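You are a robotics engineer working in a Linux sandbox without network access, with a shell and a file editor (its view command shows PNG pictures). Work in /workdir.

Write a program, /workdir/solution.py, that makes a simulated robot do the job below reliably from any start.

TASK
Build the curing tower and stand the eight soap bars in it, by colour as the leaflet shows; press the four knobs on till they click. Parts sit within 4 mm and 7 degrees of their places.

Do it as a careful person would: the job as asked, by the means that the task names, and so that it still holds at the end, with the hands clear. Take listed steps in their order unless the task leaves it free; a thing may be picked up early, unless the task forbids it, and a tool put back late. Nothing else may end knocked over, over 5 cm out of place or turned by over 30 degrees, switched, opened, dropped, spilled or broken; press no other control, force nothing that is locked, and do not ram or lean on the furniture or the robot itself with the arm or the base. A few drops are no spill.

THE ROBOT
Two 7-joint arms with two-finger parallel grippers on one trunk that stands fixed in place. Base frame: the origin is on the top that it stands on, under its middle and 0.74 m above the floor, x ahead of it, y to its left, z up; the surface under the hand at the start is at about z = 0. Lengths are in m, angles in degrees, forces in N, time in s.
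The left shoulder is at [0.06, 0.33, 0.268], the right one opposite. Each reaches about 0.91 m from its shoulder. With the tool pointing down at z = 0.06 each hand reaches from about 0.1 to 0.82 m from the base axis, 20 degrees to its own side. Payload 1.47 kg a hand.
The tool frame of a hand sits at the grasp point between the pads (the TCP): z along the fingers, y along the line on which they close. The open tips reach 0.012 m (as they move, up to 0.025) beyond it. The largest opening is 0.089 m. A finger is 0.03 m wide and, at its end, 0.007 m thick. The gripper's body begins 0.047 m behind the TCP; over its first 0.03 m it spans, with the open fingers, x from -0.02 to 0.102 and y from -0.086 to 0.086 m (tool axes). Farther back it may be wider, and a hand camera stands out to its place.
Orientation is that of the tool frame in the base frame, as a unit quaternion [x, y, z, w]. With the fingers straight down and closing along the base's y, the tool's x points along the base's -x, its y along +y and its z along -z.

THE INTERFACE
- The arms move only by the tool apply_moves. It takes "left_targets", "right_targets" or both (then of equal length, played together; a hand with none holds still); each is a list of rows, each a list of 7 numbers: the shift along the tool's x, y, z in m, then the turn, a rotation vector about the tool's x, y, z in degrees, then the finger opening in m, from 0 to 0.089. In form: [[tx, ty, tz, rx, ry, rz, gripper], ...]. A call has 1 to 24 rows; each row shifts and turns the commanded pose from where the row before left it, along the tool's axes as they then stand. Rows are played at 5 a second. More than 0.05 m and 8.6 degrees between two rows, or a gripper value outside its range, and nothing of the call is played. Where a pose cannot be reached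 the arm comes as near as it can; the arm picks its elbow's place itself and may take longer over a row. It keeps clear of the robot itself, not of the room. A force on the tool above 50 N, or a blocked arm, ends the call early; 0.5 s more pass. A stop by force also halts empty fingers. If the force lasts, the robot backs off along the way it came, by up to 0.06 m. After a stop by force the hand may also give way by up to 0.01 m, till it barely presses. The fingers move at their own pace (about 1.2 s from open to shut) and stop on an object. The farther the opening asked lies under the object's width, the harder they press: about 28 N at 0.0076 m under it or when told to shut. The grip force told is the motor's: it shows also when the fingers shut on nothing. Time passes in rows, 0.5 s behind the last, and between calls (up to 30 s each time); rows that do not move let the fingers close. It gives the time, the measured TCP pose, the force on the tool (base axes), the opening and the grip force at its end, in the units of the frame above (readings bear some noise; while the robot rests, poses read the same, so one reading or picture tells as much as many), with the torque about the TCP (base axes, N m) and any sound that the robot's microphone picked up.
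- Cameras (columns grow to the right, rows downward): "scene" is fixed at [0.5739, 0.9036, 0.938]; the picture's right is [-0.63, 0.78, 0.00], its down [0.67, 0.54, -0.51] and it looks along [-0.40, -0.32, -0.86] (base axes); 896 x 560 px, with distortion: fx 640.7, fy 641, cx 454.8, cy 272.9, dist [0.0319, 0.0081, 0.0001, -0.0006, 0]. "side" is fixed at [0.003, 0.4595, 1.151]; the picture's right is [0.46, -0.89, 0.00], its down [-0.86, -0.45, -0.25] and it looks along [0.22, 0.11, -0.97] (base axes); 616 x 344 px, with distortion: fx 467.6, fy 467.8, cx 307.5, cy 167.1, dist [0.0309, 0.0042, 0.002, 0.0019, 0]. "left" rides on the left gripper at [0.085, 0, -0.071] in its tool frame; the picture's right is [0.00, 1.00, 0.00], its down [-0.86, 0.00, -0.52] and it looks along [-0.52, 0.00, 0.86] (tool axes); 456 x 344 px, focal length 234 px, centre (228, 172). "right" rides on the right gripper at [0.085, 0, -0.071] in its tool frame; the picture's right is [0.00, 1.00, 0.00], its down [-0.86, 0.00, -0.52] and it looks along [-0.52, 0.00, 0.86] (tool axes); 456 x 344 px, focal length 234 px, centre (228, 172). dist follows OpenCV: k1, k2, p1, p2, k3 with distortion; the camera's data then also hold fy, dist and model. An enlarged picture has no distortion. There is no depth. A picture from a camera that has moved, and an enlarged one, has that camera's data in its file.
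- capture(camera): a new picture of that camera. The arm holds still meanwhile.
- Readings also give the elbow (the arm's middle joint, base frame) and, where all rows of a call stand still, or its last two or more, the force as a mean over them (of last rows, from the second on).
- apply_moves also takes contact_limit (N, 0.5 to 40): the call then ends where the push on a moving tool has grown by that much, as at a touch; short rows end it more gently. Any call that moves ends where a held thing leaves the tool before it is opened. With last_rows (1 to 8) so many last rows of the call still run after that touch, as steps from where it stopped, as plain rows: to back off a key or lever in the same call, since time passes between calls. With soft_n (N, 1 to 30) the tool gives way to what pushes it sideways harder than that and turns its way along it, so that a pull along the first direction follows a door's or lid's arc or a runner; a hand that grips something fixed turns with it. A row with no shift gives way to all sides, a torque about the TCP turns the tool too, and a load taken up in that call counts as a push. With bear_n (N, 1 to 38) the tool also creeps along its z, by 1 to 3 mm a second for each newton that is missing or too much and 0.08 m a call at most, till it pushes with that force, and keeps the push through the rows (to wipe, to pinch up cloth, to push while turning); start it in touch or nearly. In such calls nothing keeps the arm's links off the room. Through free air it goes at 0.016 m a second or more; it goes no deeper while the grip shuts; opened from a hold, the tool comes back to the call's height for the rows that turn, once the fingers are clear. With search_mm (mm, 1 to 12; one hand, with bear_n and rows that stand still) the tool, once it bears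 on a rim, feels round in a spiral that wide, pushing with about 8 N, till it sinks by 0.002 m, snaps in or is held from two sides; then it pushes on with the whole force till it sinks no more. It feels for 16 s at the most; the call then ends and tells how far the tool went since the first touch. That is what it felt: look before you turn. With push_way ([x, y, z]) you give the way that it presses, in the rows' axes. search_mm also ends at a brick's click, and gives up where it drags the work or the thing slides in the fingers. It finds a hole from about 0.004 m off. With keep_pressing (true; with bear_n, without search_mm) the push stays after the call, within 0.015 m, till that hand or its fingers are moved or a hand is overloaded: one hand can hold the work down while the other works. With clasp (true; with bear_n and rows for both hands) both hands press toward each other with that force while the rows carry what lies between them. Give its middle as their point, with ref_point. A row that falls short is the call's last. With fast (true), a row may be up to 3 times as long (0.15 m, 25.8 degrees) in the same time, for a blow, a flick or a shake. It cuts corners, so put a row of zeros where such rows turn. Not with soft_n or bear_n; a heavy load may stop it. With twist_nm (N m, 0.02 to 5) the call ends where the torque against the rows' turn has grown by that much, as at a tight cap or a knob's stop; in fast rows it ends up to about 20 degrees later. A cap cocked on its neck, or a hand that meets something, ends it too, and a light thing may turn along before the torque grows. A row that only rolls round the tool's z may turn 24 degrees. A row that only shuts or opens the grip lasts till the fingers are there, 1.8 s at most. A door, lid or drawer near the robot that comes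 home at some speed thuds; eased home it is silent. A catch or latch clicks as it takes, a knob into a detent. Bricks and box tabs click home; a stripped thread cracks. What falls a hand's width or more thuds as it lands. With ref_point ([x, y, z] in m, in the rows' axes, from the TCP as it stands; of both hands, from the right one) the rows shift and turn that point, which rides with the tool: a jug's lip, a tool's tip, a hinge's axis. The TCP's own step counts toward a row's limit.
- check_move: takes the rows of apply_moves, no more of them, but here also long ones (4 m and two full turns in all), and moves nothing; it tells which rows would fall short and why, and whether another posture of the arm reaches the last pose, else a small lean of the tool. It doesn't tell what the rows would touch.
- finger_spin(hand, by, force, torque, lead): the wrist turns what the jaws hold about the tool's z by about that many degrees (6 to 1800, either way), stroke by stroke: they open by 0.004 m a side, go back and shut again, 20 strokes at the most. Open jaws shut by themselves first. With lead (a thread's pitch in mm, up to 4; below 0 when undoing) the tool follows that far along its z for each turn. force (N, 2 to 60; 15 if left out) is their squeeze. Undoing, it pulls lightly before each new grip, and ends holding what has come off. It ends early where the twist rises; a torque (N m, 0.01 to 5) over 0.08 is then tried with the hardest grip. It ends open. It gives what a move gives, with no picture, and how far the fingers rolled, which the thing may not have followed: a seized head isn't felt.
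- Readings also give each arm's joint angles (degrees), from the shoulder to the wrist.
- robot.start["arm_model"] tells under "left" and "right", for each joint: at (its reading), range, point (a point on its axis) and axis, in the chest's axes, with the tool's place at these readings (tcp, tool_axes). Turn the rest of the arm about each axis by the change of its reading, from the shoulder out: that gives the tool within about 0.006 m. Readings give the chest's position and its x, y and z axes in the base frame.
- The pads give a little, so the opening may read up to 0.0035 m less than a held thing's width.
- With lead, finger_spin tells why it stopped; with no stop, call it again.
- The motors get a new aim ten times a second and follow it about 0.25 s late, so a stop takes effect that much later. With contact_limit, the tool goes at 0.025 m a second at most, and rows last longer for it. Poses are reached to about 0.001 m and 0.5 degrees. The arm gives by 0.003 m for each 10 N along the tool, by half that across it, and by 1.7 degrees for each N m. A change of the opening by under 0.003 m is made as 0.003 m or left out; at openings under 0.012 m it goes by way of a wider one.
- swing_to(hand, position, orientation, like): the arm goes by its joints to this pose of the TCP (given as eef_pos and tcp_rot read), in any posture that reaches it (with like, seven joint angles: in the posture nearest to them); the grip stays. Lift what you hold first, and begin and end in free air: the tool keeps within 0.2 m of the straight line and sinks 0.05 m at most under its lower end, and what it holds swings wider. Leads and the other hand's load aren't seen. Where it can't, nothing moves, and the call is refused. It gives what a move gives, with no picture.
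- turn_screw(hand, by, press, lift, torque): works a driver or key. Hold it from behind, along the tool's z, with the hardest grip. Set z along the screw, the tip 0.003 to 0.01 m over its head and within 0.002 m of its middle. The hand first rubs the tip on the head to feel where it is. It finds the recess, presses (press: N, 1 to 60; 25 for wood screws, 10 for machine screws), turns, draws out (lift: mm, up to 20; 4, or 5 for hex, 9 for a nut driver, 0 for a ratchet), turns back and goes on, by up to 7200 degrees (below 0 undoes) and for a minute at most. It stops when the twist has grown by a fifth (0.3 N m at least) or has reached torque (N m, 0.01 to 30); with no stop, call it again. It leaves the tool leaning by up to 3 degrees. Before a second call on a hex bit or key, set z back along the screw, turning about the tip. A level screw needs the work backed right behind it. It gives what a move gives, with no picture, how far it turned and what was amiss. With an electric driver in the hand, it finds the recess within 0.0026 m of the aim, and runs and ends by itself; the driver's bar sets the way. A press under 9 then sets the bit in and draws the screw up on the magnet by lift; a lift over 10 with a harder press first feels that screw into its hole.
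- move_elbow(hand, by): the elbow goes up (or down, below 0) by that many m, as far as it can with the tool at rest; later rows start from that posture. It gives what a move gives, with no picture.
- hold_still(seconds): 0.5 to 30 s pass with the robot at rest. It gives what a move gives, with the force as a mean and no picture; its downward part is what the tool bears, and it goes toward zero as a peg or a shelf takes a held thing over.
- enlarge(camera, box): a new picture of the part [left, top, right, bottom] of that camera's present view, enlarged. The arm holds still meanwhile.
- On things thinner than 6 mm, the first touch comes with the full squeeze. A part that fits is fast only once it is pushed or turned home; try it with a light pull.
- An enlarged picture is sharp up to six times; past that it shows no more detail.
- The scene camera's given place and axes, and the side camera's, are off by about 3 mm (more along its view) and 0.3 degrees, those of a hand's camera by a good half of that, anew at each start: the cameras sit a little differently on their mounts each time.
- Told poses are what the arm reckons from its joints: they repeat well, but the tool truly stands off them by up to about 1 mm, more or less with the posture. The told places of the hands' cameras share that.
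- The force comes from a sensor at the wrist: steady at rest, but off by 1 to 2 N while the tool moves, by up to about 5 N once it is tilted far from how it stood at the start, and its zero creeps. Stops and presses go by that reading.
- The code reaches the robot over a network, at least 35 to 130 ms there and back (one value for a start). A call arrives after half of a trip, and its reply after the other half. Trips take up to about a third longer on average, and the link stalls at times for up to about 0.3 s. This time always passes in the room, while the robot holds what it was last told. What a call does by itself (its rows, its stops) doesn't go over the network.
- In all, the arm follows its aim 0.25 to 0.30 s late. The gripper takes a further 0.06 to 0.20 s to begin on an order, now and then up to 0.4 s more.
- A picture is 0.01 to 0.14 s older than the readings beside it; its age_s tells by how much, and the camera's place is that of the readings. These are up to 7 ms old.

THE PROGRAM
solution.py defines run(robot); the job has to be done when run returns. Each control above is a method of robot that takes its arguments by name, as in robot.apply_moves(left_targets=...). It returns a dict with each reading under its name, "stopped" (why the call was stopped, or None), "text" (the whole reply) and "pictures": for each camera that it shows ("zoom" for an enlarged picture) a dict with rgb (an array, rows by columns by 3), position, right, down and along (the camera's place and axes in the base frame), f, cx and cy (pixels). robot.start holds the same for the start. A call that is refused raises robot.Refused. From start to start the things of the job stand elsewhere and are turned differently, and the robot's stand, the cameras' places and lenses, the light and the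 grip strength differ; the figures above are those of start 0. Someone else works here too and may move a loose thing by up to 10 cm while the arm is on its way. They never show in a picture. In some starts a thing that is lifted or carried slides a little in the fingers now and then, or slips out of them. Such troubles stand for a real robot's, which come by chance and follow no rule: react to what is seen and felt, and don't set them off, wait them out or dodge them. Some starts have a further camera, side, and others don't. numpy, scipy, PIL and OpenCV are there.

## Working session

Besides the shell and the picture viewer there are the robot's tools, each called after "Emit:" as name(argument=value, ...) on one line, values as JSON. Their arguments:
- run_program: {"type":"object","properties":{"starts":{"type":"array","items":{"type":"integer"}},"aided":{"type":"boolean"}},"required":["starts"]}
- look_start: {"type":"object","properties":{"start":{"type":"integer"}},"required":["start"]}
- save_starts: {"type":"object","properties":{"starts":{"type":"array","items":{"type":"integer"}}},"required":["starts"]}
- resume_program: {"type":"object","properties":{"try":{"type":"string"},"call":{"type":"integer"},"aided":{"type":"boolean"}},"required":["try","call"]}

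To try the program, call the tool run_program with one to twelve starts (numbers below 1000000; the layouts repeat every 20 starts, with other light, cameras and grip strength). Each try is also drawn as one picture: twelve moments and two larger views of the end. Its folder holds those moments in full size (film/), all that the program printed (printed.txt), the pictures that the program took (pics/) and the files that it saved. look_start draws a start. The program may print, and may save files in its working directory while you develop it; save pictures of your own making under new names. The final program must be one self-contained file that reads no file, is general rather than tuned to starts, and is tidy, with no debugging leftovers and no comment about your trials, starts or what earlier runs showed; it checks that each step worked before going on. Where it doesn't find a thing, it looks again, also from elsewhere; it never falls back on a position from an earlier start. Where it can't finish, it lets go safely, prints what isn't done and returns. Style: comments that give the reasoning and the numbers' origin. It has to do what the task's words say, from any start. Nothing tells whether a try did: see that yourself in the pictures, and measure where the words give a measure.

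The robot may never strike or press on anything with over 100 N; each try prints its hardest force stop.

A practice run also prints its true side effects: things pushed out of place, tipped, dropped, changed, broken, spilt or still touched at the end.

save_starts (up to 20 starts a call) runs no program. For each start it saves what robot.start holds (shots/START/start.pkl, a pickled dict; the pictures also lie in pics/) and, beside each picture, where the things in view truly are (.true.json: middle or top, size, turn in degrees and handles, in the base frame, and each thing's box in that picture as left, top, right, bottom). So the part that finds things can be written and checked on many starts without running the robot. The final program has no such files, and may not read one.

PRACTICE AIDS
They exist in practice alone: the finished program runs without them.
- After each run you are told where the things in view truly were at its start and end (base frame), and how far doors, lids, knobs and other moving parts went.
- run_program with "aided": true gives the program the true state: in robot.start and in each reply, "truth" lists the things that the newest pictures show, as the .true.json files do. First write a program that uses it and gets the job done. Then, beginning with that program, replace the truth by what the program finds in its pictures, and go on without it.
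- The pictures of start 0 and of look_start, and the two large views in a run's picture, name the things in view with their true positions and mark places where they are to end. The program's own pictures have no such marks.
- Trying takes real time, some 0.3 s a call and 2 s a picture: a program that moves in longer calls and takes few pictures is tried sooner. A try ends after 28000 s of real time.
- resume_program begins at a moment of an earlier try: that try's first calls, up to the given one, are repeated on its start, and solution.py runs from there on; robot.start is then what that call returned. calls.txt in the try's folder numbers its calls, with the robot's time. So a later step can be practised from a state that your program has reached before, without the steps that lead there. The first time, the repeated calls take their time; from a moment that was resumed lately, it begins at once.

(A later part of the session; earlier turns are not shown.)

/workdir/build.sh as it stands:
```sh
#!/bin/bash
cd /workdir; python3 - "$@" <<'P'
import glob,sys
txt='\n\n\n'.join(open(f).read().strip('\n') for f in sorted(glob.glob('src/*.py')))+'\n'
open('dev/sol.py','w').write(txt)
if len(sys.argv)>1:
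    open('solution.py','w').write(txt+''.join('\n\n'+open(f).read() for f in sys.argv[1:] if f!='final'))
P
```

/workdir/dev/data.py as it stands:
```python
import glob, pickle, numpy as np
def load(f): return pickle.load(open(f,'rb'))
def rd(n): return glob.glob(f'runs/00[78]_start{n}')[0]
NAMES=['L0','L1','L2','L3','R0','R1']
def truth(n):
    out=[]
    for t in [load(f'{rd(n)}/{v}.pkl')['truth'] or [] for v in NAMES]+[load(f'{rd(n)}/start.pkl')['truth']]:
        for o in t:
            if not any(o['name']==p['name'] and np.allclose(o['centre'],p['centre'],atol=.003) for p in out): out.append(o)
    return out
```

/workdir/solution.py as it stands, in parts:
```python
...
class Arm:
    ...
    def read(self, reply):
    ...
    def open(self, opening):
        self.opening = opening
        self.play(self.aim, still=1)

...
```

```bash
cd /workdir && cat src/f_body.py src/g_plan.py
```

```text
# ---------------------------------------------------------------- the arms' geometry
# From the arm model in robot.start: the joints turn about z and y by turns, and the left
# arm's readings mirror the right one's. Shoulder to elbow, elbow to wrist, wrist to TCP:
UPPER_ARM, FOREARM, HAND = np.array([[0.0525, 0, 0.293], [-0.0775, 0, 0.3425], [-0.076, 0, 0.247]])
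MIRROR = {"left": np.array([-1, 1, -1, 1, -1, 1, -1]), "right": np.ones(7)}
LOWEST, HIGHEST = np.array([[-175, -116, -175, -3, -175, -95, -175],
                            [175, 118, 175, 181, 175, 178, 175]])
HALF_TURN = np.diag([-1.0, -1, 1])
# Balls that fill the left arm as pictures show it: link, place in its frame, radius (mm).
BALLS = np.array([
    [0, 0, 0, -75, 48], [0, 0, 0, 0, 52], [1, 0, -70, 0, 52], [1, 0, -75, 60, 48],
    [1, 0, -60, 120, 50], [1, 0, 0, 125, 50], [1, 0, 0, 175, 48], [2, -40, 0, -70, 48],
    [2, 0, 0, 0, 52], [3, 0, 70, 0, 52], [3, -35, 65, 50, 48], [3, -70, 40, 85, 46],
    [3, -78, 0, 100, 46], [3, -78, 0, 160, 44], [4, 0, 10, -140, 40], [4, 0, 50, -95, 36],
    [4, 0, 65, -45, 36], [4, 0, 60, 0, 40], [5, 0, 0, 0, 46], [5, -40, 0, 0, 42],
    [5, -76, 0, 0, 42], [5, -76, 0, 50, 42], [5, -76, 0, 85, 42]])
LINK_OF_BALL, BALL_RADII = BALLS[:, 0], BALLS[:, 4] * MM


def rotations(axis, radians):
    """Rotation matrices about one axis, for an array of angles."""
    cross, radians = np.cross(np.eye(3), axis), np.asarray(radians)[..., None, None]
    return np.eye(3) + np.sin(radians) * cross + (1 - np.cos(radians)) * (cross @ cross)


def forward(side, joints):
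    """The tool's pose and the balls' centres, for one posture or for a stack of them."""
    angles = np.moveaxis(np.radians(joints) * MIRROR[side], -1, 0)
    axes = list(itertools.accumulate(map(rotations, (Z, Y, Z, Y, Z, Y, Z), angles), np.matmul))
    elbow = SHOULDERS[side] + axes[2] @ UPPER_ARM
    wrist = elbow + axes[3] @ FOREARM
    origins = SHOULDERS[side], SHOULDERS[side], elbow, elbow, wrist, wrist
    tool = np.tile(np.eye(4), elbow.shape[:-1] + (1, 1))
    tool[..., :3, :3], tool[..., :3, 3] = axes[6] @ HALF_TURN, wrist + axes[5] @ HAND
    places = BALLS[:, 1:4] * (MM, -MM * MIRROR[side][0], MM)
    return tool, np.stack([origins[link] + axes[link] @ place
                           for link, place in zip(LINK_OF_BALL, places)], -2)


def postures(side, tool):
    """All postures that give the tool's pose, in closed form for each angle of joint 7."""
    q7 = np.radians(np.arange(-172, 173, 2.0))
    link6 = tool[:3, :3] @ HALF_TURN @ rotations(Z, -q7)
    to_wrist = tool[:3, 3] - link6 @ HAND - SHOULDERS[side]
    with np.errstate(invalid="ignore"):
        q4 = np.arccos(((to_wrist ** 2).sum(1) - UPPER_ARM @ UPPER_ARM - FOREARM @ FOREARM)
                       / (2 * norm(UPPER_ARM) * norm(FOREARM)))
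        q4 += np.arctan2(*UPPER_ARM[::2]) - np.arctan2(*FOREARM[::2])
        # The line from shoulder to wrist, seen from links 4 and 6, fixes joints 5 and 6.
        from4 = UPPER_ARM @ rotations(Y, q4) + FOREARM
        from6 = np.einsum("nji,nj->ni", link6, to_wrist)
        spread = np.arccos(from4[:, 2] / np.hypot(from6[:, 0], from6[:, 2]))
    found = []
    for wrist_way, way in itertools.product((1, -1), repeat=2):
        q6 = np.arctan2(-from6[:, 0], from6[:, 2]) + wrist_way * spread
        from5 = np.einsum("nij,nj->ni", rotations(Y, q6), from6)
        q5 = np.arctan2(from4[:, 1], from4[:, 0]) - np.arctan2(from5[:, 1], from5[:, 0])
        link3 = link6 @ rotations(Y, -q6) @ rotations(Z, -q5) @ rotations(Y, -q4)
        found.append(np.c_[np.arctan2(way * link3[:, 1, 2], way * link3[:, 0, 2]),
                           way * np.arccos(np.clip(link3[:, 2, 2], -1, 1)),
                           np.arctan2(way * link3[:, 2, 1], -way * link3[:, 2, 0]), q4, q5, q6, q7])
    joints = (np.degrees(np.vstack(found)) * MIRROR[side] + 180) % 360 - 180
    return joints[((joints > LOWEST + 3) & (joints < HIGHEST - 3)).all(1)]


def strain(joints):
    """How awkward a posture is: elbow out of the upright plane, a joint near its end."""
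    near_end = ramp(np.minimum(joints - LOWEST, HIGHEST - joints), 20, 0).sum(-1)
    return np.radians(joints) ** 2 @ (0.02, 0.02, 0.6, 0, 0.2, 0, 0.02) + near_end


@lru_cache(None)
def hand_skin(opening_mm):
    """Points all over the hand, and a finer set on the fingers alone."""
    coarse = np.vstack([solid.skin(0.028) for solid in PALM + fingers(opening_mm)])
    fine = np.vstack([solid.skin(0.008) for solid in fingers(opening_mm)])
    return coarse, fine[fine[:, 2] > -0.035]


def self_clearance(tools, balls, hand):
    """For each posture, how near the wrist and the hand come to the links before them."""
    to_hand = norm(carry(tools, hand)[:, :, None] - balls[:, None, LINK_OF_BALL <= 3], axis=-1)
    low, far = LINK_OF_BALL <= 1, LINK_OF_BALL >= 4
    to_wrist = norm(balls[:, far, None] - balls[:, None, low], axis=-1) - BALL_RADII[far, None]
    return np.minimum((to_hand - BALL_RADII[LINK_OF_BALL <= 3]).min((1, 2)),
                      (to_wrist - BALL_RADII[low]).min((1, 2)))
# ---------------------------------------------------------------- planning
# Margins. check_move reports a clash from 30 mm off a column, 25 mm off the other arm and
# 18 mm off the arm's own links. The others cover the errors of the shapes and of the fits.
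OFF_COLUMN, OFF_OTHER_ARM, OFF_SELF = 0.028, 0.022, 0.018
OFF_FINGERS, OFF_PALM, OFF_TRAVEL = 0.002, 0.008, 0.018
# The fingers stand off a part by this much before they take it, and after they let go.
TAKE_GAP, RELEASE_GAP = 0.006, 0.003
RUNG = 0.03
GREATEST_TILT = 62
# Out of the way, high over each end of the table.
PARKED = {"left": np.array([-87.0, -15, 0, 113, 0, 82, 0]),
          "right": np.array([-45.0, -15, 0, 113, 0, 82, 0])}


@dataclass(eq=False)
class Grip:
    tool: np.ndarray  # in the part's frame
    width: float
    cost: float = 0.0


@dataclass
class Spot:
    """One way to have a held part at a place: its pose, and the arm's posture there."""
    pose: np.ndarray
    joints: np.ndarray


@dataclass
class Transfer:
    arm: "Arm"
    part: Thing
    grip: Grip
    take: Spot
    put: Spot


@lru_cache(None)
def grips_of(shape):
    """Ways to hold the shape. Best is a 22 mm deep bite, in line with its middle. A tilted
    hand gets at a low thing only with the pads' lower corner, hence the side steps."""
    found = {}
    for rank, (yaw, width, xs, zs) in enumerate(shape.holds):
        face = lattice(np.linspace(*xs, 15), [0], np.arange(zs[0], zs[1] + 0.1)) * MM
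        tip, middle, height = fingertip(width * MM), face.mean(0), np.ptp(zs) * MM
        for pitch, up, side in itertools.product(np.arange(-180, 180, 7.5 if shape.round else 15),
                                                 (0, 0.3), span(0.008, 0.004 if shape.round else 0.008)):
            line = shift(*middle + up * height * Z) @ turn(Y, pitch) @ shift(side, 0, -tip)
            across, _, along = carry(inv(line), face).T
            for depth in np.arange(-0.045, 0.02, 0.001):
                # The pads are 28 mm wide and reach from 1 to 38 mm behind the tips.
                touched = (abs(across) < 0.014) & (abs(along - depth - tip + 0.0195) < 0.0185)
                bite = np.ptp(along[touched]) if touched.mean() > 0.04 else 0
                if min(0.3 * height, 0.008) < bite < 0.025 and along[touched].max() > depth + tip - 0.004:
                    lever = abs(carry(inv(line), shape.centre)[0]) + abs(across[touched].mean())
                    cost = 0.4 * rank + 1.5 * abs(np.log(bite / 0.022)) + lever / 0.03
                    tool = turn(Z, yaw) @ line @ shift(z=depth)
                    key = rank, pitch, *(tool[:3, 3] / (0.004, 0.004, height / 14)).round()
                    if key not in found or cost < found[key].cost:
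                        found[key] = Grip(tool, width * MM, cost)
    return list(found.values())


def tilt_cost(tools):
    tilt = angle(tools[..., :3, 2], -Z)
    return np.where(tilt < GREATEST_TILT, (tilt / 35) ** 2, np.inf)


class Room:
    """Where one arm may be, given the table as it is known and the other arm's posture."""

    def __init__(self, arm, other_joints=None, care=1.0):
        """care is the share of the margins that is kept. The other arm is parked, if not given."""
        table, other = arm.table, arm.other
        self.arm, self.side, self.care, self.to_clutter = arm, arm.side, care, table.to_clutter
        self.solids = table.obstacles(arm.load)
        self.columns = Crowd([column.members[0] for column in table.fixtures[:2]])
        tool, balls = forward(other.side, PARKED[other.side] if other_joints is None else other_joints)
        # The other arm's balls differ little in size, so all are taken as the largest.
        self.other = KDTree(np.vstack([balls, carry(tool, hand_skin(89)[0] * (0.4, 0.4, 1))]))

    def distance(self, points):
        height = points[..., 2]
        cells = np.clip(cell_of(points), 0, np.subtract(self.to_clutter.shape[::-1], 1))
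        to_clutter = sample(self.to_clutter, cells.reshape(-1, *cells.shape[-2:]))
        to_clutter = np.maximum(to_clutter.reshape(height.shape), height - CLUTTER_HEIGHT)
        return np.minimum(np.minimum(height, to_clutter), self.solids.distance(points, 0.07))

    def hand_fits(self, tools, opening):
        """Whether the hand can come straight down to each of these poses."""
        coarse, fine = hand_skin(round(opening / MM))
        fits = np.ones(len(tools), bool)
        for lift in (0, 0.01, 0.025, 0.05):
            for solids, points, margin in ((self.columns, coarse, OFF_COLUMN),
                                           (self, coarse[coarse[:, 2] < -0.035], OFF_PALM),
                                           (self, fine, OFF_FINGERS)):
                if fits.any():
                    fits[fits] = solids.distance(carry(tools[fits], points) + lift * Z).min(1) > margin * self.care
        return fits

    def arm_fits(self, joints, opening):
        """Whether each posture keeps the links clear, and the hand off the robot."""
        tools, balls = forward(self.side, joints)
        hand, outer = hand_skin(round(opening / MM))[0], LINK_OF_BALL >= 2
        points = np.concatenate([balls[:, outer], carry(tools, hand)], 1)
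        radii = np.r_[BALL_RADII[outer], np.zeros(len(hand))]
        to_other = self.other.query(points, distance_upper_bound=0.15)[0] - BALL_RADII.max()
        return np.min([
            self_clearance(tools, balls, hand) / OFF_SELF,
            (self.columns.distance(points) - radii).min(1) / OFF_COLUMN,
            (to_other - radii).min(1) / OFF_OTHER_ARM,
            (self.distance(points[:, :outer.sum()]) - BALL_RADII[outer]).min(1) / OFF_TRAVEL], 0) > self.care

    def is_free(self, joints, slack=0.0):
        """Whether the arm may swing through all these postures, with what it holds. It keeps
        above the height of loose things everywhere, as they may have been moved."""
        points = hand_skin(round(self.arm.width / MM))[0]
        if self.arm.load:
            points = np.vstack([points, carry(inv(self.arm.grip.tool), self.arm.load.shape.skin)])
        points = carry(forward(self.side, joints)[0], points)
        room = min(self.distance(points).min(), points[..., 2].min() - CLUTTER_HEIGHT)
        return room > OFF_TRAVEL * self.care + slack and self.arm_fits(joints, self.arm.width).all()

    def ladder(self, joints, opening, rungs=7):
        """The postures that the arm passes as the tool rises, as far as they are clear."""
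        tool, ladder = forward(self.side, joints)[0], [joints]
        for rung in range(1, rungs + 1):
            options = postures(self.side, shift(z=rung * RUNG) @ tool)
            options = options[np.argsort(norm(options - ladder[-1], axis=1))[:6]]
            options = options[abs(options - ladder[-1]).max(1) < 25]
            options = options[self.arm_fits(options, opening)] if len(options) else options
            if not len(options):
                break
            ladder.append(options[0])
        return ladder

    def postures_for(self, tools, opening, most_strain=6):
        """Clear postures for any of these poses, the easiest first, each with its index."""
        pool = []
        for index, tool in enumerate(tools):
            joints = postures(self.side, tool)
            joints = joints[strain(joints) < most_strain]
            costs = (strain(joints) + tilt_cost(tool) / 2
                     + abs(joints - self.arm.joints).max(1, initial=0) / 400)
            order = np.argsort(costs)
            unlike = order[np.unique((joints[order] / 25).round(), axis=0, return_index=True)[1]]
            pool += [(costs[i], index, joints[i]) for i in unlike]
        pool = [entry[1:] for entry in sorted(pool, key=lambda entry: entry[0])]
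        for first in range(0, len(pool), 40):
            batch = pool[first:first + 40]
            fits = self.arm_fits(np.array([joints for _, joints in batch]), opening)
            yield from itertools.compress(batch, fits)

    def open_poses(self, poses, grip, gap):
        """Those poses of a part at which the hand has room, opened by the gap on each side."""
        poses = poses[np.isfinite(tilt_cost(poses @ grip.tool))]
        return poses[self.hand_fits(poses @ grip.tool, grip.width + 2 * gap)]

    def spot(self, poses, grip, gap, most_strain=6):
        """The easiest of the part's poses that the arm can reach and rise from."""
        tools, opening, refused = poses @ grip.tool, grip.width + 2 * gap, []
        for index, joints in itertools.islice(self.postures_for(tools, opening, most_strain), 20):
            if index not in refused and len(self.ladder(joints, opening, 4)) > 4:
                if self.arm.can_reach(tools[index], opening):
                    return Spot(poses[index], joints)
                refused.append(index)
        return None

    def route(self, goal):
        """Postures for a swing from over the present pose to over the goal, as low as it can
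        be, and round about if need be."""
        ladders = [[rung for rung in self.ladder(end, self.arm.width) if self.is_free(rung[None])]
                   for end in (self.arm.joints, goal)]
        if not all(ladders):
            return None
        for level in np.arange(0, 0.5, RUNG):
            ends = [next((rung for rung in ladder if forward(self.side, rung)[0][2, 3] > level),
                         ladder[-1]) for ladder in ladders]
            if self.line_is_free(*ends):
                return ends
        return self.detour(*ends)

    def line_is_free(self, start, end):
        return self.is_free(np.linspace(start, end, 2 + int(abs(end - start).max() / 2.5)))

    def detour(self, start, end):
        """Grows trees of free lines from both ends to random postures, until they meet."""
        trees = [[start]], [[end]]
        for spread in np.linspace(8, 60, 400):
            via = start + (end - start) * self.arm.random.uniform(0.1, 0.9)
            via = np.clip(via + self.arm.random.normal(0, spread, 7), LOWEST + 10, HIGHEST - 10)
            if not self.is_free(via[None], slack=0.01):
                continue
            reached = []
            for tree in trees:
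                nearest = min(tree, key=lambda path: norm(path[-1] - via) + 40 * len(path))
                if self.line_is_free(nearest[-1], via):
                    tree.append(nearest + [via])
                    reached.append(tree[-1])
            if len(reached) == 2:
                return reached[0] + reached[1][-2::-1]
        return None


def plan_transfer(arms, parts, goals):
    """The simplest way to bring one of the parts to one of the goal poses in one grip."""
    options = []
    for part in parts:
        starts = part.pose @ part.shape.spins
        for grip in grips_of(part.shape):
            cost = grip.cost + tilt_cost(starts @ grip.tool).min() + tilt_cost(goals @ grip.tool).min()
            cost += norm(part.centre - goals[0, :3, 3])
            # The left arm is nearer to the work. Awkward postures are a late resort.
            options += [(cost + rank + extra, arm, part, starts, grip, most_strain)
                        for rank, arm in enumerate(arms) if cost < np.inf
                        for extra, most_strain in ((0, 1.5), (1.2, 3.5), (3, 6))]
    rooms = {arm: Room(arm) for arm in arms}
    open_poses = {}
    for _, arm, part, starts, grip, most_strain in sorted(options, key=lambda option: option[0]):
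        room = rooms[arm]
        if (part, grip) not in open_poses:
            puts = room.open_poses(goals, grip, RELEASE_GAP)
            open_poses[part, grip] = puts, room.open_poses(starts, grip, TAKE_GAP) if len(puts) else []
        puts, takes = open_poses[part, grip]
        put = len(takes) and room.spot(puts, grip, RELEASE_GAP, most_strain)
        take = put and room.spot(takes, grip, TAKE_GAP, most_strain)
        if take:
            return Transfer(arm, part, grip, take, put)
    return None
```

```bash
cd /workdir && cat src/h_arm.py dev/dbg.py dev/vz.py
```

```text
# ---------------------------------------------------------------- moving
class Mishap(Exception):
    """Something went wrong that a new look and another try may put right."""


def camera_poses(target, distance, bearings, leans=(14,)):
    """Tool poses from which the camera looks at the target. A bearing is the way on the
    table that runs down the picture; the view leans that way from the vertical."""
    return [shift(*target) @ turn(Z, bearing + 90) @ turn(X, 180 - lean) @ shift(z=-distance)
            @ inv(CAMERA_MOUNT) for bearing in bearings for lean in leans]


class Arm:
    """One arm with its hand and camera."""

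    def __init__(self, robot, side, table):
        self.robot, self.side, self.table, self.other = robot, side, table, None
        self.load = self.grip = self.grey = None
        self.mount, self.opening, self.sounds = CAMERA_MOUNT, OPEN, []
        self.random = np.random.default_rng(0)
        self.read(robot.start)
        self.aim = self.tool

    def read(self, reply):
        self.tool = shift(*reply[f"{self.side}_eef_pos"])
        self.tool[:3, :3] = Rotation.from_quat(reply[f"{self.side}_tcp_rot"]).as_matrix()
        self.joints = np.array(reply[f"{self.side}_joint angles"])
        self.width = reply[f"{self.side}_grip_width"]
        self.sounds.append(str(reply.get("heard")))
        if self.load:
            self.load.pose = self.tool @ inv(self.grip.tool)
            if self.width < self.grip.width - 0.005:
                self.table.lose(self.load)
                self.load, self.aim = None, self.tool
                raise Mishap("the part slipped out of the fingers")

    def rows_to(self, tool, opening, count):
        """Equal rows that lead in a straight line from the commanded pose to this one."""
        change = inv(self.aim) @ tool
        rotation = turn_of(change) / count
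        return [[*map(float, change[:3, 3] / count @ turn(rotation, k)[:3, :3]),
                 *map(float, rotation), float(opening)] for k in range(count)]

    def can_reach(self, tool, opening):
        text = self.robot.check_move(**{f"{self.side}_targets": self.rows_to(tool, opening, 1)})["text"]
        return "is in reach" in text or "another posture of the arm reaches" in text

    def play(self, tool, still=0, row=0.02, **options):
        """Goes in a straight line, then stands for some rows. Tells why it stopped, if it did."""
        change = inv(self.aim) @ tool
        count = int(max(norm(change[:3, 3]) / row, norm(turn_of(change)) / 6)) + 1
        rows = self.rows_to(tool, self.opening, count) + [[0] * 6 + [float(self.opening)]] * still
        reply = self.robot.apply_moves(**{f"{self.side}_targets": rows}, **options)
        self.aim = tool
        self.read(reply)
        if reply["stopped"] or "bear_n" in options:
            self.aim = self.tool
        return reply["stopped"]

    def move(self, tool):
        """A move through free air."""
        stopped = self.play(tool)
        if stopped or norm((self.tool - tool)[:3, 3]) > 0.006:
            self.aim = self.tool
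            raise Mishap(f"the arm did not get there: {stopped}")

    def rise(self, height):
        self.move(shift(z=height) @ self.aim)

    def feel(self, tool):
        """Goes slowly, until a light touch. Gives the height left to go. The force reading
        wavers by 2 N on the move, hence 5 N."""
        self.play(tool, contact_limit=5)
        return self.tool[2, 3] - tool[2, 3]

    def press(self, force, rows, **options):
        self.play(self.aim, still=rows, bear_n=force, push_way=(-self.aim[2, :3]).tolist(), **options)

    def open(self, opening):
        self.opening = opening
        self.play(self.aim, still=1)

    def swing(self, joints):
        """Goes by the joints, in pieces so short that swing_to has no choice of way."""
        line = np.linspace(self.joints, joints, 20)
        length = norm(np.diff(forward(self.side, line)[0][:, :3, 3], axis=0), axis=1).sum()
        count = int(max(length / 0.3, abs(joints - self.joints).max() / 120)) + 1
        for posture in np.linspace(self.joints, joints, count + 1)[1:]:
            tool = forward(self.side, posture)[0]
            try:
                reply = self.robot.swing_to(
                    hand=self.side, position=tool[:3, 3].tolist(), like=posture.tolist(),
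                    orientation=Rotation.from_matrix(tool[:3, :3]).as_quat().tolist())
            except self.robot.Refused as refusal:
                raise Mishap(f"a swing was refused: {refusal}") from None
            self.aim = tool
            self.read(reply)
            if reply["stopped"]:
                self.aim = self.tool
                raise Mishap(f"a swing was stopped: {reply['stopped']}")

    def travel(self, goal):
        """Rises, and swings to somewhere over the pose of the goal posture."""
        route = (Room(self, self.other.joints).route(goal)
                 or Room(self, self.other.joints, care=0.4).route(goal))
        if not route:
            raise Mishap("there is no free way")
        height = forward(self.side, route[0])[0][2, 3] - self.tool[2, 3]
        if height > RUNG / 2:
            self.rise(height)
        for joints in route[1:]:
            self.swing(joints)

    def park(self):
        if abs(self.joints - PARKED[self.side]).max() > 20:
            self.travel(PARKED[self.side])

    def look_from(self, tools):
        """A view from the easiest of these poses, or None if none can be reached."""
        room = Room(self, self.other.joints)
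        for index, joints in room.postures_for(tools, self.width):
            if room.is_free(joints[None]):
                self.travel(joints)
                if self.tool[2, 3] > tools[index][2, 3] + RUNG / 2:
                    self.move(tools[index])
                return self.look()
        return None

    def look(self):
        # The readings must be those of the arm at rest. The camera's axes are told more
        # finely than the tool's.
        self.read(self.robot.hold_still(seconds=0.5))
        picture = self.robot.capture(camera=self.side)["pictures"][self.side]
        axes = np.transpose([picture[axis] for axis in ("right", "down", "along")])
        self.tool[:3, :3] = Rotation.from_matrix(axes @ CAMERA_MOUNT[:3, :3].T).as_matrix()
        if self.grey is None:
            self.gauge_camera(picture)
        view = View(picture, self.tool @ self.mount, self.grey)
        view.blank(fingers(round(self.width / MM)), self.tool)
        for arm in (self, self.other):
            view.blank_balls(forward(arm.side, arm.joints)[1], BALL_RADII)
        return view

    def gauge_camera(self, picture):
        """From a picture of the table and the open fingers: the table's colour in this
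        camera, and how far the camera sits off its given place."""
        view = View(picture, self.tool @ CAMERA_MOUNT, (1, 1, 1))
        view.blank(fingers(89), self.tool)
        pixels = view.project(PLAN[::3, ::3][abs(PLAN[::3, ::3] - (0.2, 0.2, 0)).max(2) < 0.3])
        colours = sample(view.rgb, pixels)[sample(view.valid, pixels) > 0.99]
        self.grey = np.median(colours, 0)
        for tolerance in (0.2, 0.1, 0.1):
            ratios = np.log(colours / self.grey + 0.01)
            self.grey = np.median(colours[(np.ptp(ratios, axis=1) < tolerance)
                                          & (abs(ratios.mean(1)) < 0.5)], 0)
        matcher = Matcher(Thing(OPEN_FINGERS, "black"), [View(picture, CAMERA_MOUNT, self.grey)])
        seen_at = np.eye(4)
        for reach in (0.005, 0.001):
            seen_at = matcher.fit(seen_at, UPRIGHT, (5, 5, 5, 0.01, 0.01, 0.01), reach)
        self.mount = shift(*-seen_at[:3, 3]) @ CAMERA_MOUNT
import pickle as _pk, time as _tm
_look=Arm.look; _n=[0]
def _lk(self):
    v=_look(self); _n[0]+=1
    nm={BASE:'BASE',SHELF:'SHELF',POST:'POST',KNOB:'KNOB',SOAP:'SOAP',RACK:'RACK',LEAFLET:'LEAFLET',COLUMN:'COLUMN',MAST:'MAST'}
    _pk.dump(dict(pic=self.pic,tool=self.tool,mount=self.mount,grey=self.grey,width=self.width,valid=v.valid>0,joints=self.joints,side=self.side,truth=self.truth,
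        parts=[(nm[t.shape],t.colour,t.pose,t is self.load) for t in self.table.others()]),open(f'v{_n[0]:03d}.pkl','wb'))
    print(f'  [v{_n[0]} t={self.time:.0f} cpu={_tm.process_time():.0f}]'); return v
Arm.look=_lk
_run=run
class _R:
    def __init__(s,r): s.r=r; s.start=r.start; s.Refused=r.Refused
    def __getattr__(s,k):
        def f(**kw):
            d=getattr(s.r,k)(**kw)
            if 'time_s' in d: Arm.time=d['time_s']
            if k=='capture': Arm.pic=d['pictures'][kw['camera']]; Arm.truth=d.get('truth')
            if d.get('heard'): print('    heard',d['heard'],k)
            if d.get('stopped') and 'contact_limit' not in kw and 'search_mm' not in kw: print('    stopped',k,d['stopped'])
            return d
        return f
def run(robot): _run(_R(robot))
import sys; sys.path.insert(0,'dev')
from data import *; from sol import *; from mont import mont
np.set_printoptions(precision=2,suppress=True,linewidth=200)
def campose(p):
    T=np.eye(4); T[:3,:3]=Rotation.from_matrix(np.c_[p['right'],p['down'],p['along']]).as_matrix(); T[:3,3]=p['position']; return T
def grey_of(p):
    v=View(p,campose(p),[1,1,1]); G=lattice(np.arange(-.05,.45,.01),np.arange(-.1,.55,.01),[0]); u=v.project(G).astype(int); ok=(u>=0).all(1)&(u<[456,210]).all(1)
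    px=v.rgb[u[ok,1],u[ok,0]]; g=np.median(px,0)
    for tol in(.2,.1,.1):
        r=np.log(px/g+.01); g=np.median(px[(np.ptp(r,axis=1)<tol)&(abs(r.mean(1))<.5)],0)
    return g
def mkview(p,grey,w=88.7,off=np.zeros(3),blank=True):
    C=campose(p); tool=C@inv(CAMERA_MOUNT); v=View(p,tool@shift(*off)@CAMERA_MOUNT,grey); v.tool=tool; v.raw=p['rgb']
    if blank: v.blank(fingers(round(w)),tool)
    return v
def draw(v,things,S=2,others=(),crop=None,gam=0.8):
    im=cv2.resize((255*(v.raw[:,:,::-1]/255.)**gam).astype(np.uint8),None,fx=S,fy=S,interpolation=cv2.INTER_CUBIC)
    cs,_=cv2.findContours(cv2.resize((v.valid==0).astype(np.uint8),None,fx=S,fy=S),cv2.RETR_LIST,cv2.CHAIN_APPROX_SIMPLE); cv2.drawContours(im,cs,-1,(255,128,0),1)
    for t in things:
        for vv,P,o,px in Matcher(t,[v],[x for x in others if x is not t]).outlines(t.pose,200):
            for q in (v.project(P)+.5)*S-.5:
                if 0<=q[0]<im.shape[1]-1 and 0<=q[1]<im.shape[0]-1: im[int(round(q[1])),int(round(q[0]))]=(255,255,0); 
                if S<=2 and 0<=q[0]<im.shape[1]-2 and 0<=q[1]<im.shape[0]-2: im[int(round(q[1]))+1,int(round(q[0]))]=(255,255,0)
    if crop: im=im[crop[1]*S:crop[3]*S,crop[0]*S:crop[2]*S]
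    return im
def truth_things(T):
    out=[]
    for o in T:
        w=o['name'].split(); c=o['centre']; P=shift(c[0],c[1],o['foot_top_z'][0])@turn(Z,o['yaw'])
        out.append({'base':lambda:Thing(BASE,'wood',P),'shelf':lambda:Thing(SHELF,'wood',P),'post':lambda:Thing(POST,'brown',P),'knob':lambda:Thing(KNOB,'white',P),'bar':lambda:Thing(SOAP,w[0],P)}[w[-1]]())
    return out
OFFS=np.load('dev/offs.npy')
def survey(n,names=NAMES):
    g={s:grey_of(load(f'{rd(n)}/{s}1.pkl')) for s in 'LR'}
    return [mkview(load(f'{rd(n)}/{k}.pkl'),g[k[0]],88.7,CAMERA_MOUNT[:3,:3]@OFFS[(n-20)*2+'LR'.index(k[0])]*MM) for k in names]
def fixed(): return [Thing(COLUMN,'robot',shift(*s[:2])) for s in SHOULDERS.values()]+[Thing(MAST,'robot',np.eye(4))]
```

```bash
cd /workdir && cat src/i_job.py
```

```text
# ---------------------------------------------------------------- the job
@dataclass(eq=False)
class Seat:
    """A part's place in the base's frame, and how deep the part goes in."""
    name: str
    shape: Shape
    colour: str
    place: np.ndarray
    depth: float
    part: Thing = None


def seats_in_order():
    """The leaflet's steps. The heights are those at which each part comes to rest."""
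    def bars(colours, height):
        return [Seat(f"{colour} bar", SOAP, colour, shift(u * MM, 0, height), 0.007)
                for colour, u in zip(colours, (-66, -24, 24, 66))]

    def corners(name, shape, colour, height, depth):
        return [Seat(name, shape, colour, shift(u * MM, v * MM, height), depth)
                for u, v in POST_PLACES]

    return [*bars(("purple", "green", "green", "purple"), 0.017),
            *corners("post", POST, "brown", 0.012, 0.022),
            Seat("shelf", SHELF, "wood", shift(z=0.104), 0.028),
            *corners("knob", KNOB, "white", 0.120, 0.012),
            *bars(("yellow", "pink", "pink", "yellow"), 0.113)]


# The first views: for each, the point in the middle and the way that runs down the picture.
SURVEY = {"right": [(0.12, 0.12, -150), (0.14, -0.08, -160)],
          "left": [(0.28, 0.42, -160), (0.28, 0.18, 155), (0.2, 0.64, -120), (0.03, 0.56, -75)]}
SEARCH = lattice((0.0, 0.19, 0.38), np.arange(-0.15, 0.85, 0.16), [0.0])
# The least score with which a close picture shows a part.
SHOWN = 0.35
TRIES = 8


def look_lift(part, grip):
    """How far the hand rises from a grip until the tips are well over the part."""
    tips = carry(part.pose @ grip.tool, hand_skin(round(grip.width / MM))[1])[:, 2].min()
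    return max(carry(part.pose, part.shape.corners)[:, 2].max() + 0.025, 0.07) - tips


class Job:
    def __init__(self, robot):
        self.table = Table()
        self.arms = left, right = [Arm(robot, side, self.table) for side in ("left", "right")]
        left.other, right.other = right, left
        self.seats, self.first_views = seats_in_order(), []

    # ------------------------------------------------------------ knowing where things are
    def known(self, shape, colour):
        return [part for part in self.table.parts if (part.shape, part.colour) == (shape, colour)]

    def loose(self, parts):
        fixed = [seat.part for seat in self.seats] + [arm.load for arm in self.arms]
        return [part for part in parts if part.shape is not BASE and part not in fixed]

    def missing(self):
        """How many parts of each kind are unaccounted for. The shelf is looked for before the
        base, as it is told from the base by its handle."""
        kinds = Counter([(SHELF, "wood"), (BASE, "wood")]
                        + [(seat.shape, seat.colour) for seat in self.seats if seat.shape is not SHELF])
        return kinds - Counter((part.shape, part.colour) for part in self.table.parts)

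    def take_stock(self, views, fallen):
        for (shape, colour), count in self.missing().items():
            rests = shape.rests if fallen else shape.rests[:1]
            if shape is POST:
                rests = [IN_RACK] + (rests if fallen else [])
            self.table.find(shape, colour, views, rests, count)
        self.table.find_rack()
        self.table.find_clutter(self.first_views)

    def survey(self):
        for arm in reversed(self.arms):
            arm.other.rise(max(0.36 - arm.other.tool[2, 3], 0)) if arm.side == "right" else None
            arm.rise(max(0.36 - arm.tool[2, 3], 0))
            for x, y, bearing in SURVEY[arm.side]:
                view = arm.look_from(camera_poses((x, y, 0), 0.43, bearing + span(10, 10)))
                self.first_views += [view] if view else []
            if arm.side == "right":
                arm.park()
        self.table.find_leaflet(self.first_views)
        self.table.find_edge(self.first_views)
        self.take_stock(self.first_views, fallen=False)
        self.hunt(lambda: not self.missing(), len(SEARCH))

    def hunt(self, is_done, most_looks):
        """Looks about, from where something was last lost outwards, until it has what it needs."""
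        near, views = np.clip(self.table.lost_at, SEARCH.min(0), SEARCH.max(0)), []
        for target in [near, *sorted(SEARCH, key=lambda point: norm(point - near))][:most_looks]:
            if is_done():
                break
            for arm in self.arms:
                arm.other.park()
                arm.open(OPEN)
                bearings = np.arange(0, 360, 30) + arm.random.uniform(0, 30)
                view = arm.look_from(camera_poses(target, 0.33, bearings, (8, 25)))
                if view:
                    views = views[-2:] + [view]
                    self.review(view, target, 0.2)
                    self.take_stock(views, fallen=True)
                    break
        return is_done()

    def review(self, view, middle, radius):
        """Brings the loose parts near a point up to date, and forgets those that are gone."""
        for part in self.loose(self.table.parts):
            matcher = Matcher(part, [view], self.table.others(part))
            if norm((part.centre - middle)[:2]) < radius and matcher.share_in_view(part.pose) > 0.5:
                pose, score = matcher.locate([part.pose], UPRIGHT, RESTING, 0.008, 8)
                print(f"  review {part.colour} {norm((part.centre - middle)[:2]):.2f} share {matcher.share_in_view(part.pose):.2f} score {score:.2f} moved {((pose - part.pose)[:2, 3] / MM).round(1)}") #DEBUG
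                if score > SHOWN:
                    part.pose = pose
                else:
                    self.table.lose(part)

    def sight_load(self, arm, view):
        """Measures how the part sits in the hand. The pads fix it but for a slide and a turn
        in their plane."""
        part, axes = arm.load, arm.tool[:3, [2, 0, 1]].T
        part.pose = arm.tool @ inv(arm.grip.tool)
        matcher = Matcher(part, [view], self.table.others(part))
        for reach, swing in ((0.005, 5), (0.025, 40)):
            pose, score = matcher.locate([part.pose], axes, (5, 5, 0.2, 0.2, 0.2, 5), reach, swing)
            print(f"  load score {score:.2f} shift {(axes @ (carry(pose, part.shape.centre) - part.centre) / MM).round(1)} turn {(axes @ turn_of(pose @ inv(part.pose))).round(1)}") #DEBUG
            if score > SHOWN:
                part.pose, arm.grip = pose, Grip(inv(pose) @ arm.tool, arm.grip.width)
                return

    def sight_tower(self, view):
        """Measures the tower's place, on the shelf once that is on, and else on the base."""
        base, = self.known(BASE, "wood")
        top = next((seat.part for seat in self.seats if seat.part and seat.shape is SHELF), base)
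        for reach, swing in ((0.006, 3), (0.12, 40), (0.006, 3)):
            pose, score = Matcher(top, [view], self.table.others(top)).locate(
                [top.pose], UPRIGHT, (10, 10, 1, 0.1, 0.1, 5), reach, swing)
            print(f"  tower score {score:.2f} shift {((pose - top.pose)[:3, 3] / MM).round(1)} turn {turn_of(pose @ inv(top.pose))[2]:.2f}") #DEBUG
            if score > SHOWN:
                motion = pose @ inv(top.pose)
                for part in [base] + [seat.part for seat in self.seats if seat.part]:
                    part.pose = motion @ part.pose
                if reach < 0.1:
                    return
        raise Mishap("the tower is not to be seen")

    def goals(self, seat):
        return self.known(BASE, "wood")[0].pose @ seat.place @ seat.shape.spins

    # ------------------------------------------------------------ handling
    def check_room(self, arm, tool, opening):
        if not Room(arm, care=0.3).hand_fits(tool[None], opening)[0]:
            raise Mishap("seen from close by, there is no room for the hand")

    def take(self, transfer):
        arm, part, grip = transfer.arm, transfer.part, transfer.grip
        print(f"  take {arm.side} at {part.centre.round(3)} width {grip.width} tool {(grip.tool[:3, 3] / MM).round()} tilt {angle((transfer.take.pose @ grip.tool)[:3, 2], -Z):.0f}") #DEBUG
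        arm.other.park()
        arm.open(grip.width + 2 * TAKE_GAP)
        arm.travel(transfer.take.joints)
        part.pose = transfer.take.pose
        above = shift(z=look_lift(part, grip))
        arm.move(above @ part.pose @ grip.tool)
        self.review(arm.look(), part.centre, 0.12)
        if part not in self.table.parts:
            self.table.mistaken.append(part.centre)
            raise Mishap("the part is not where it was seen")
        tool = part.pose @ grip.tool
        self.check_room(arm, tool, arm.opening)
        arm.move(above @ tool)
        if arm.feel(tool) > 0.003:
            raise Mishap("the fingers met something on the way down")
        arm.open(0)
        if abs(arm.width - grip.width) > 0.004:
            raise Mishap(f"the fingers shut to {arm.width / MM:.0f} mm")
        arm.load, arm.grip = part, grip
        arm.move(above @ tool)

    def carry_over(self, arm, choices):
        """Carries the held part to over the first of these sets of poses that it can be put
        in. Gives the pose chosen, or None."""
        room = Room(arm, care=0.8)
        for poses in choices:
            spot = room.spot(room.open_poses(poses, arm.grip, RELEASE_GAP), arm.grip, RELEASE_GAP)
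            if spot:
                arm.travel(spot.joints)
                return spot.pose
        return None

    def let_go(self, arm):
        part, arm.load = arm.load, None
        arm.open(arm.grip.width + 2 * RELEASE_GAP)
        arm.rise(look_lift(part, arm.grip))

    def insert(self, arm, seat):
        """Puts the held part into its seat. Tells whether the grip allowed that."""
        pose = self.carry_over(arm, [self.goals(seat)])
        if pose is None:
            return False
        base, part = self.known(BASE, "wood")[0], arm.load
        place = inv(base.pose) @ pose
        # One look from on high, and one from just over the seat, in which the camera's errors
        # are alike for the part and the tower.
        for _ in range(2):
            view = arm.look()
            self.sight_load(arm, view)
            self.sight_tower(view)
            tool = base.pose @ place @ arm.grip.tool
            self.check_room(arm, tool, arm.grip.width + 2 * RELEASE_GAP)
            arm.move(shift(z=arm.tool[2, 3] - tool[2, 3]) @ tool)
            arm.move(shift(z=seat.depth + 0.014) @ tool)
        # On the rim a part stands at least 5 mm high; a knob's catch holds it 2 mm high.
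        arm.sounds, seated = [], tool[2, 3] + (0.0055 if seat.shape is KNOB else 0.003)
        arm.feel(shift(z=-0.005) @ tool)
        print(f"  touch at {((arm.tool - tool)[:3, 3] / MM).round(1)}") #DEBUG
        if arm.tool[2, 3] > seated:
            arm.press(6, 2, search_mm=5)
            print(f"  SEARCH to {((arm.tool - tool)[:3, 3] / MM).round(1)}") #DEBUG
        if arm.tool[2, 3] > seated:
            arm.move(shift(z=seat.depth + 0.02) @ tool)
            raise Mishap("the part did not go in")
        self.let_go(arm)
        part.pose = base.pose @ place
        if seat.shape is KNOB:
            self.click_home(arm, part)
        else:
            self.check_seated(arm, part)
        seat.part = part
        return True

    def click_home(self, arm, knob):
        """Presses with the shut fingertips, as a knob slides in the grip at about the 13 N
        that its catch takes."""
        arm.open(0)
        corners = np.array([(x, 0, fingertip(0)) for x in (0, -0.013, 0.013)]) @ arm.aim[:3, :3].T
        tip = corners[(corners[:, 2] + (-0.001, 0, 0)).argmin()]
        tool = arm.aim.copy()
        tool[:3, 3] = carry(knob.pose, 0.023 * Z) - tip
        arm.move(shift(z=0.01) @ tool)
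        arm.feel(shift(z=-0.005) @ tool)
        print(f"  knob top at {((arm.tool - tool)[:3, 3] / MM).round(1)}") #DEBUG
        for force in (20, 28, 36):
            if "snap" not in "".join(arm.sounds):
                arm.press(force, 8)
                print(f"  pressed {force} {((arm.tool - tool)[:3, 3] / MM).round(1)} {arm.sounds[-1]}") #DEBUG
        arm.move(shift(z=0.04) @ tool)
        if "snap" not in "".join(arm.sounds):
            raise Mishap("the knob did not click")

    def check_seated(self, arm, part):
        matcher = Matcher(part, [arm.look()], self.table.others(part))
        pose, score = matcher.locate([part.pose], UPRIGHT, (3, 3, 1.5, 2, 2, 3), 0.005, 5)
        off = inv(part.pose) @ pose
        print(f"  seated score {score:.2f} off {((carry(off, part.shape.centre) - part.shape.centre) / MM).round(1)} {turn_of(off).round(1)}") #DEBUG
        if score < SHOWN:
            self.table.lose(part)
            raise Mishap("the part is not in its seat")
        if norm(carry(off, part.shape.centre) - part.shape.centre) > 0.004 or norm(turn_of(off)) > 7:
            part.pose = pose
            raise Mishap("the part sits askew")

    def resting_poses(self, part, least_upright=-2.0):
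        """Sets of poses in which the part could be set down on bare table, upright first."""
        for rest in part.shape.rests:
            if rest[2, 2] > least_upright:
                yaws = [0] if part.shape.round and rest[2, 2] > 0.9 else range(0, 360, 30)
                for place in self.table.free_places():
                    yield np.vstack([shift(*place) @ turn(Z, yaw) @ rest @ part.shape.spins for yaw in yaws])

    def set_down(self, arm, choices):
        pose = self.carry_over(arm, choices)
        if pose is None:
            raise Mishap("there is no way to set the part down")
        part = arm.load
        self.sight_load(arm, arm.look())
        arm.move(shift(z=0.02) @ pose @ arm.grip.tool)
        arm.feel(shift(z=-0.005) @ pose @ arm.grip.tool)
        self.let_go(arm)
        part.pose = pose
        self.review(arm.look(), part.centre, 0.12)

    def move_aside(self, part):
        """Sets a part on bare table, upright, or at least more upright than it is."""
        for poses in self.resting_poses(part, min(part.pose[2, 2] + 0.5, 0.9)):
            transfer = plan_transfer(self.arms, [part], poses)
            if transfer:
                self.take(transfer)
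                self.set_down(transfer.arm, [poses])
                return True
        return False

    # ------------------------------------------------------------ the steps
    def free_knobs(self):
        """Moves aside those knobs that the hand could not get at once the tower stands."""
        base, = self.known(BASE, "wood")
        seat = next(seat for seat in self.seats if seat.shape is KNOB)
        for knob in self.loose(self.known(KNOB, "white")):
            if crowd_of([base]).distance(knob.centre, 0.2) < 0.15 and knob in self.table.parts:
                self.table.fixtures.append(Thing(TOWER, "wood", base.pose))
                in_reach = plan_transfer(self.arms, [knob], shift(z=0.1) @ self.goals(seat))
                self.table.fixtures.pop()
                if not in_reach:
                    self.move_aside(knob)

    def fill(self, seat):
        """One try at a seat, from whatever state the last one left."""
        arm = next((arm for arm in self.arms if arm.load), None)
        if arm is None:
            def at_hand():
                return self.known(BASE, "wood") and self.loose(self.known(seat.shape, seat.colour))
            if not self.hunt(at_hand, len(SEARCH) + 1):
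                self.table.mistaken = []
                raise Mishap("the part is not to be found")
            transfer = plan_transfer(self.arms, at_hand(), self.goals(seat))
            if not transfer:
                if not any(self.move_aside(part) for part in at_hand()):
                    raise Mishap("the hand cannot get at the part")
                return
            self.take(transfer)
            arm = transfer.arm
        if (arm.load.shape, arm.load.colour) != (seat.shape, seat.colour) or not self.insert(arm, seat):
            self.set_down(arm, self.resting_poses(arm.load))

    def recover(self):
        """Frees an empty hand, and looks for what has gone astray."""
        for arm in self.arms:
            if not arm.load and arm.opening < arm.width + MM < 0.08:
                arm.open(arm.width + 2 * RELEASE_GAP)
        if not any(arm.load for arm in self.arms):
            self.hunt(lambda: not self.missing(), 5)

    def attempt(self, name, step):
        try:
            step()
        except Mishap as mishap:
            print(f"{name}: {mishap}")
            with suppress(Mishap):
                self.recover()

    def build(self):
        self.attempt("survey", self.survey)
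        for before, seat in zip([None] + self.seats, self.seats):
            if seat.shape in (POST, SHELF) and seat.shape is not before.shape:
                self.attempt("knob", self.free_knobs)
            print(f"== {seat.name} {seat.place[:2, 3]}") #DEBUG
            for _ in range(TRIES):
                if not seat.part:
                    self.attempt(seat.name, lambda: self.fill(seat))
            if not seat.part:
                return

    def finish(self):
        for arm in self.arms:
            if arm.load:
                with suppress(Mishap):
                    self.set_down(arm, self.resting_poses(arm.load))
            with suppress(Mishap):
                arm.park()
        not_done = [seat.name for seat in self.seats if not seat.part]
        print("Not done: " + ", ".join(not_done) if not_done else "The tower is complete.")


def run(robot):
    job = Job(robot)
    job.build()
    job.finish()
```

```bash
cd /workdir && ./build.sh dev/dbg.py && python3 -c "import ast;ast.parse(open('solution.py').read())" && ls runs
```

```text
002_start0
003_start0
004_start0
005_start0
006_start0
007_start20
007_start21
007_start22
007_start23
007_start24
007_start25
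007_start26
007_start27
007_start28
007_start29
008_start30
008_start31
008_start32
008_start33
008_start34
008_start35
008_start36
008_start37
008_start38
008_start39
009_start0
010_start0
011_start0
012_start0
013_start0
014_start0
```

Emit:
run_program(starts=[0], aided=true)

```text
start 0: the program ran to its end; ended at 300 s after 309 calls; force stops 0; side effects: none; picture: runs/015_start0/film.png
truly, at the start (base frame, m): tower base middle [0.215, 0.5, 0.017], turned -90.0 degrees; slatted shelf middle [0.359, 0.511, 0.019], turned -97.0 degrees; tower post middle [0.24, 0.306, 0.066], turned -90.0 degrees; tower post middle [0.24, 0.254, 0.066], turned -90.0 degrees; tower post middle [0.24, 0.202, 0.066], turned -90.0 degrees; tower post middle [0.24, 0.15, 0.066], turned -90.0 degrees; purple soap bar middle [0.098, 0.617, 0.024], turned -63.0 degrees; green soap bar middle [0.368, 0.701, 0.024], turned -133.0 degrees; green soap bar middle [0.071, 0.744, 0.024], turned 135.0 degrees; purple soap bar middle [0.39, 0.781, 0.024], turned 155.0 degrees; yellow soap bar middle [0.179, 0.754, 0.024], turned -112.0 degrees; pink soap bar middle [0.268, 0.84, 0.024], turned -87.0 degrees; pink soap bar middle [0.159, 0.687, 0.024], turned -115.0 degrees; yellow soap bar middle [0.251, 0.658, 0.024], turned -89.0 degrees; post knob middle [0.09, 0.446, 0.012], turned 23.0 degrees; post knob middle [0.34, 0.319, 0.012], turned -11.0 degrees
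truly, at the end (base frame, m): tower base middle [0.215, 0.5, 0.017], turned -90.0 degrees; slatted shelf middle [0.359, 0.511, 0.019], turned -97.0 degrees; tower post middle [0.032, 0.625, 0.06], turned 34.0 degrees; tower post middle [0.24, 0.254, 0.066], turned -90.0 degrees; tower post middle [0.24, 0.202, 0.066], turned -90.0 degrees; tower post middle [0.24, 0.15, 0.066], turned -90.0 degrees; purple soap bar middle [0.215, 0.434, 0.041], turned -90.0 degrees; green soap bar middle [0.215, 0.476, 0.041], turned -90.0 degrees; green soap bar middle [0.216, 0.524, 0.041], turned 90.0 degrees; purple soap bar middle [0.215, 0.566, 0.041], turned 89.0 degrees; yellow soap bar middle [0.179, 0.754, 0.024], turned -112.0 degrees; pink soap bar middle [0.268, 0.84, 0.024], turned -87.0 degrees; pink soap bar middle [0.159, 0.687, 0.024], turned -115.0 degrees; yellow soap bar middle [0.251, 0.658, 0.024], turned -89.0 degrees; post knob middle [0.09, 0.446, 0.012], turned 23.0 degrees; post knob middle [0.34, 0.319, 0.012], turned -11.0 degrees
 shift [-0.4 -0.1 -0.2] turn -0.03
  tower score 0.17 shift [-4.2  2.3  0. ] turn -4.07
  tower score 0.20 shift [-0.4 -0.1 -0.2] turn -0.03
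post: the tower is not to be seen
  [v30 t=249 cpu=44]
  load score 0.84 shift [-0.6 -1.7 -0. ] turn [ 0. -0. -5.]
  tower score 0.45 shift [-0.  -0.1 -0.1] turn 0.06
  [v31 t=252 cpu=44]
  load score 0.83 shift [-0.5  0.5 -0. ] turn [ 0.  -0.   0.2]
  tower score 0.17 shift [ 0.1 -0.1 -0.1] turn -0.10
  tower score 0.24 shift [-7.1 -0.4 -0. ] turn -0.01
  tower score 0.17 shift [ 0.1 -0.1 -0.1] turn -0.10
post: the tower is not to be seen
  [v32 t=256 cpu=44]
  load score 0.86 shift [ 0.  -0.3  0. ] turn [ 0.  -0.  -0.3]
  tower score 0.56 shift [ 0.  -0.  -0.1] turn -0.15
  [v33 t=260 cpu=45]
  load score 0.81 shift [-0.4  0.5 -0. ] turn [ 0.   0.  -0.3]
  tower score 0.22 shift [-0.6  0.1 -0.1] turn 0.12
  tower score 0.27 shift [-7.1 -0.3 -0. ] turn 0.16
  tower score 0.22 shift [-0.6  0.1 -0.1] turn 0.12
post: the tower is not to be seen
  [v34 t=264 cpu=45]
  load score 0.87 shift [ 0.3 -0.4  0. ] turn [ 0.  -0.   0.3]
  tower score 0.44 shift [ 0.2  0.1 -0. ] turn 0.01
  [v35 t=267 cpu=45]
  load score 0.76 shift [ 0.8  1.6 -0. ] turn [0.  0.  4.7]
  tower score 0.16 shift [-0.6 -0.2 -0.1] turn 0.28
  tower score 0.17 shift [-4.9  2.5  0. ] turn -4.00
  tower score 0.16 shift [-0.6 -0.2 -0.1] turn 0.28
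post: the tower is not to be seen
  [v36 t=271 cpu=46]
  load score 0.85 shift [-0.4 -2.   0. ] turn [-0.  -0.  -4.5]
  tower score 0.56 shift [-0.8  0.  -0.2] turn -0.02
  [v37 t=275 cpu=46]
  load score 0.83 shift [-0.5  0.7 -0. ] turn [-0.   0.  -0.1]
  tower score 0.19 shift [ 0.3 -0.  -0.1] turn 0.07
  tower score 0.26 shift [-6.5 -1.5 -0. ] turn 0.11
  tower score 0.19 shift [ 0.3 -0.  -0.1] turn 0.07
post: the tower is not to be seen
  [v38 t=279 cpu=47]
  load score 0.87 shift [-0.1 -0.2  0. ] turn [ 0.  -0.  -0.2]
  tower score 0.44 shift [ 0.7 -0.1 -0. ] turn -0.04
  [v39 t=282 cpu=47]
  load score 0.81 shift [ 0.2 -0.1 -0. ] turn [ 0.  -0.   0.2]
  tower score 0.23 shift [-0.5 -0.2 -0.1] turn 0.26
  tower score 0.16 shift [-4.7 -2.  -0. ] turn -3.36
  tower score 0.23 shift [-0.5 -0.2 -0.1] turn 0.26
post: the tower is not to be seen
  [v40 t=290 cpu=47]
  load score 0.91 shift [ 0.5 -0.7 -0. ] turn [-0.  -0.   0.5]
  [v41 t=298 cpu=48]
  review brown 0.00 share 1.00 score 0.80 moved [-0.1  1.6]
Not done: post, post, post, post, shelf, knob, knob, knob, knob, yellow bar, pink bar, pink bar, yellow bar
```

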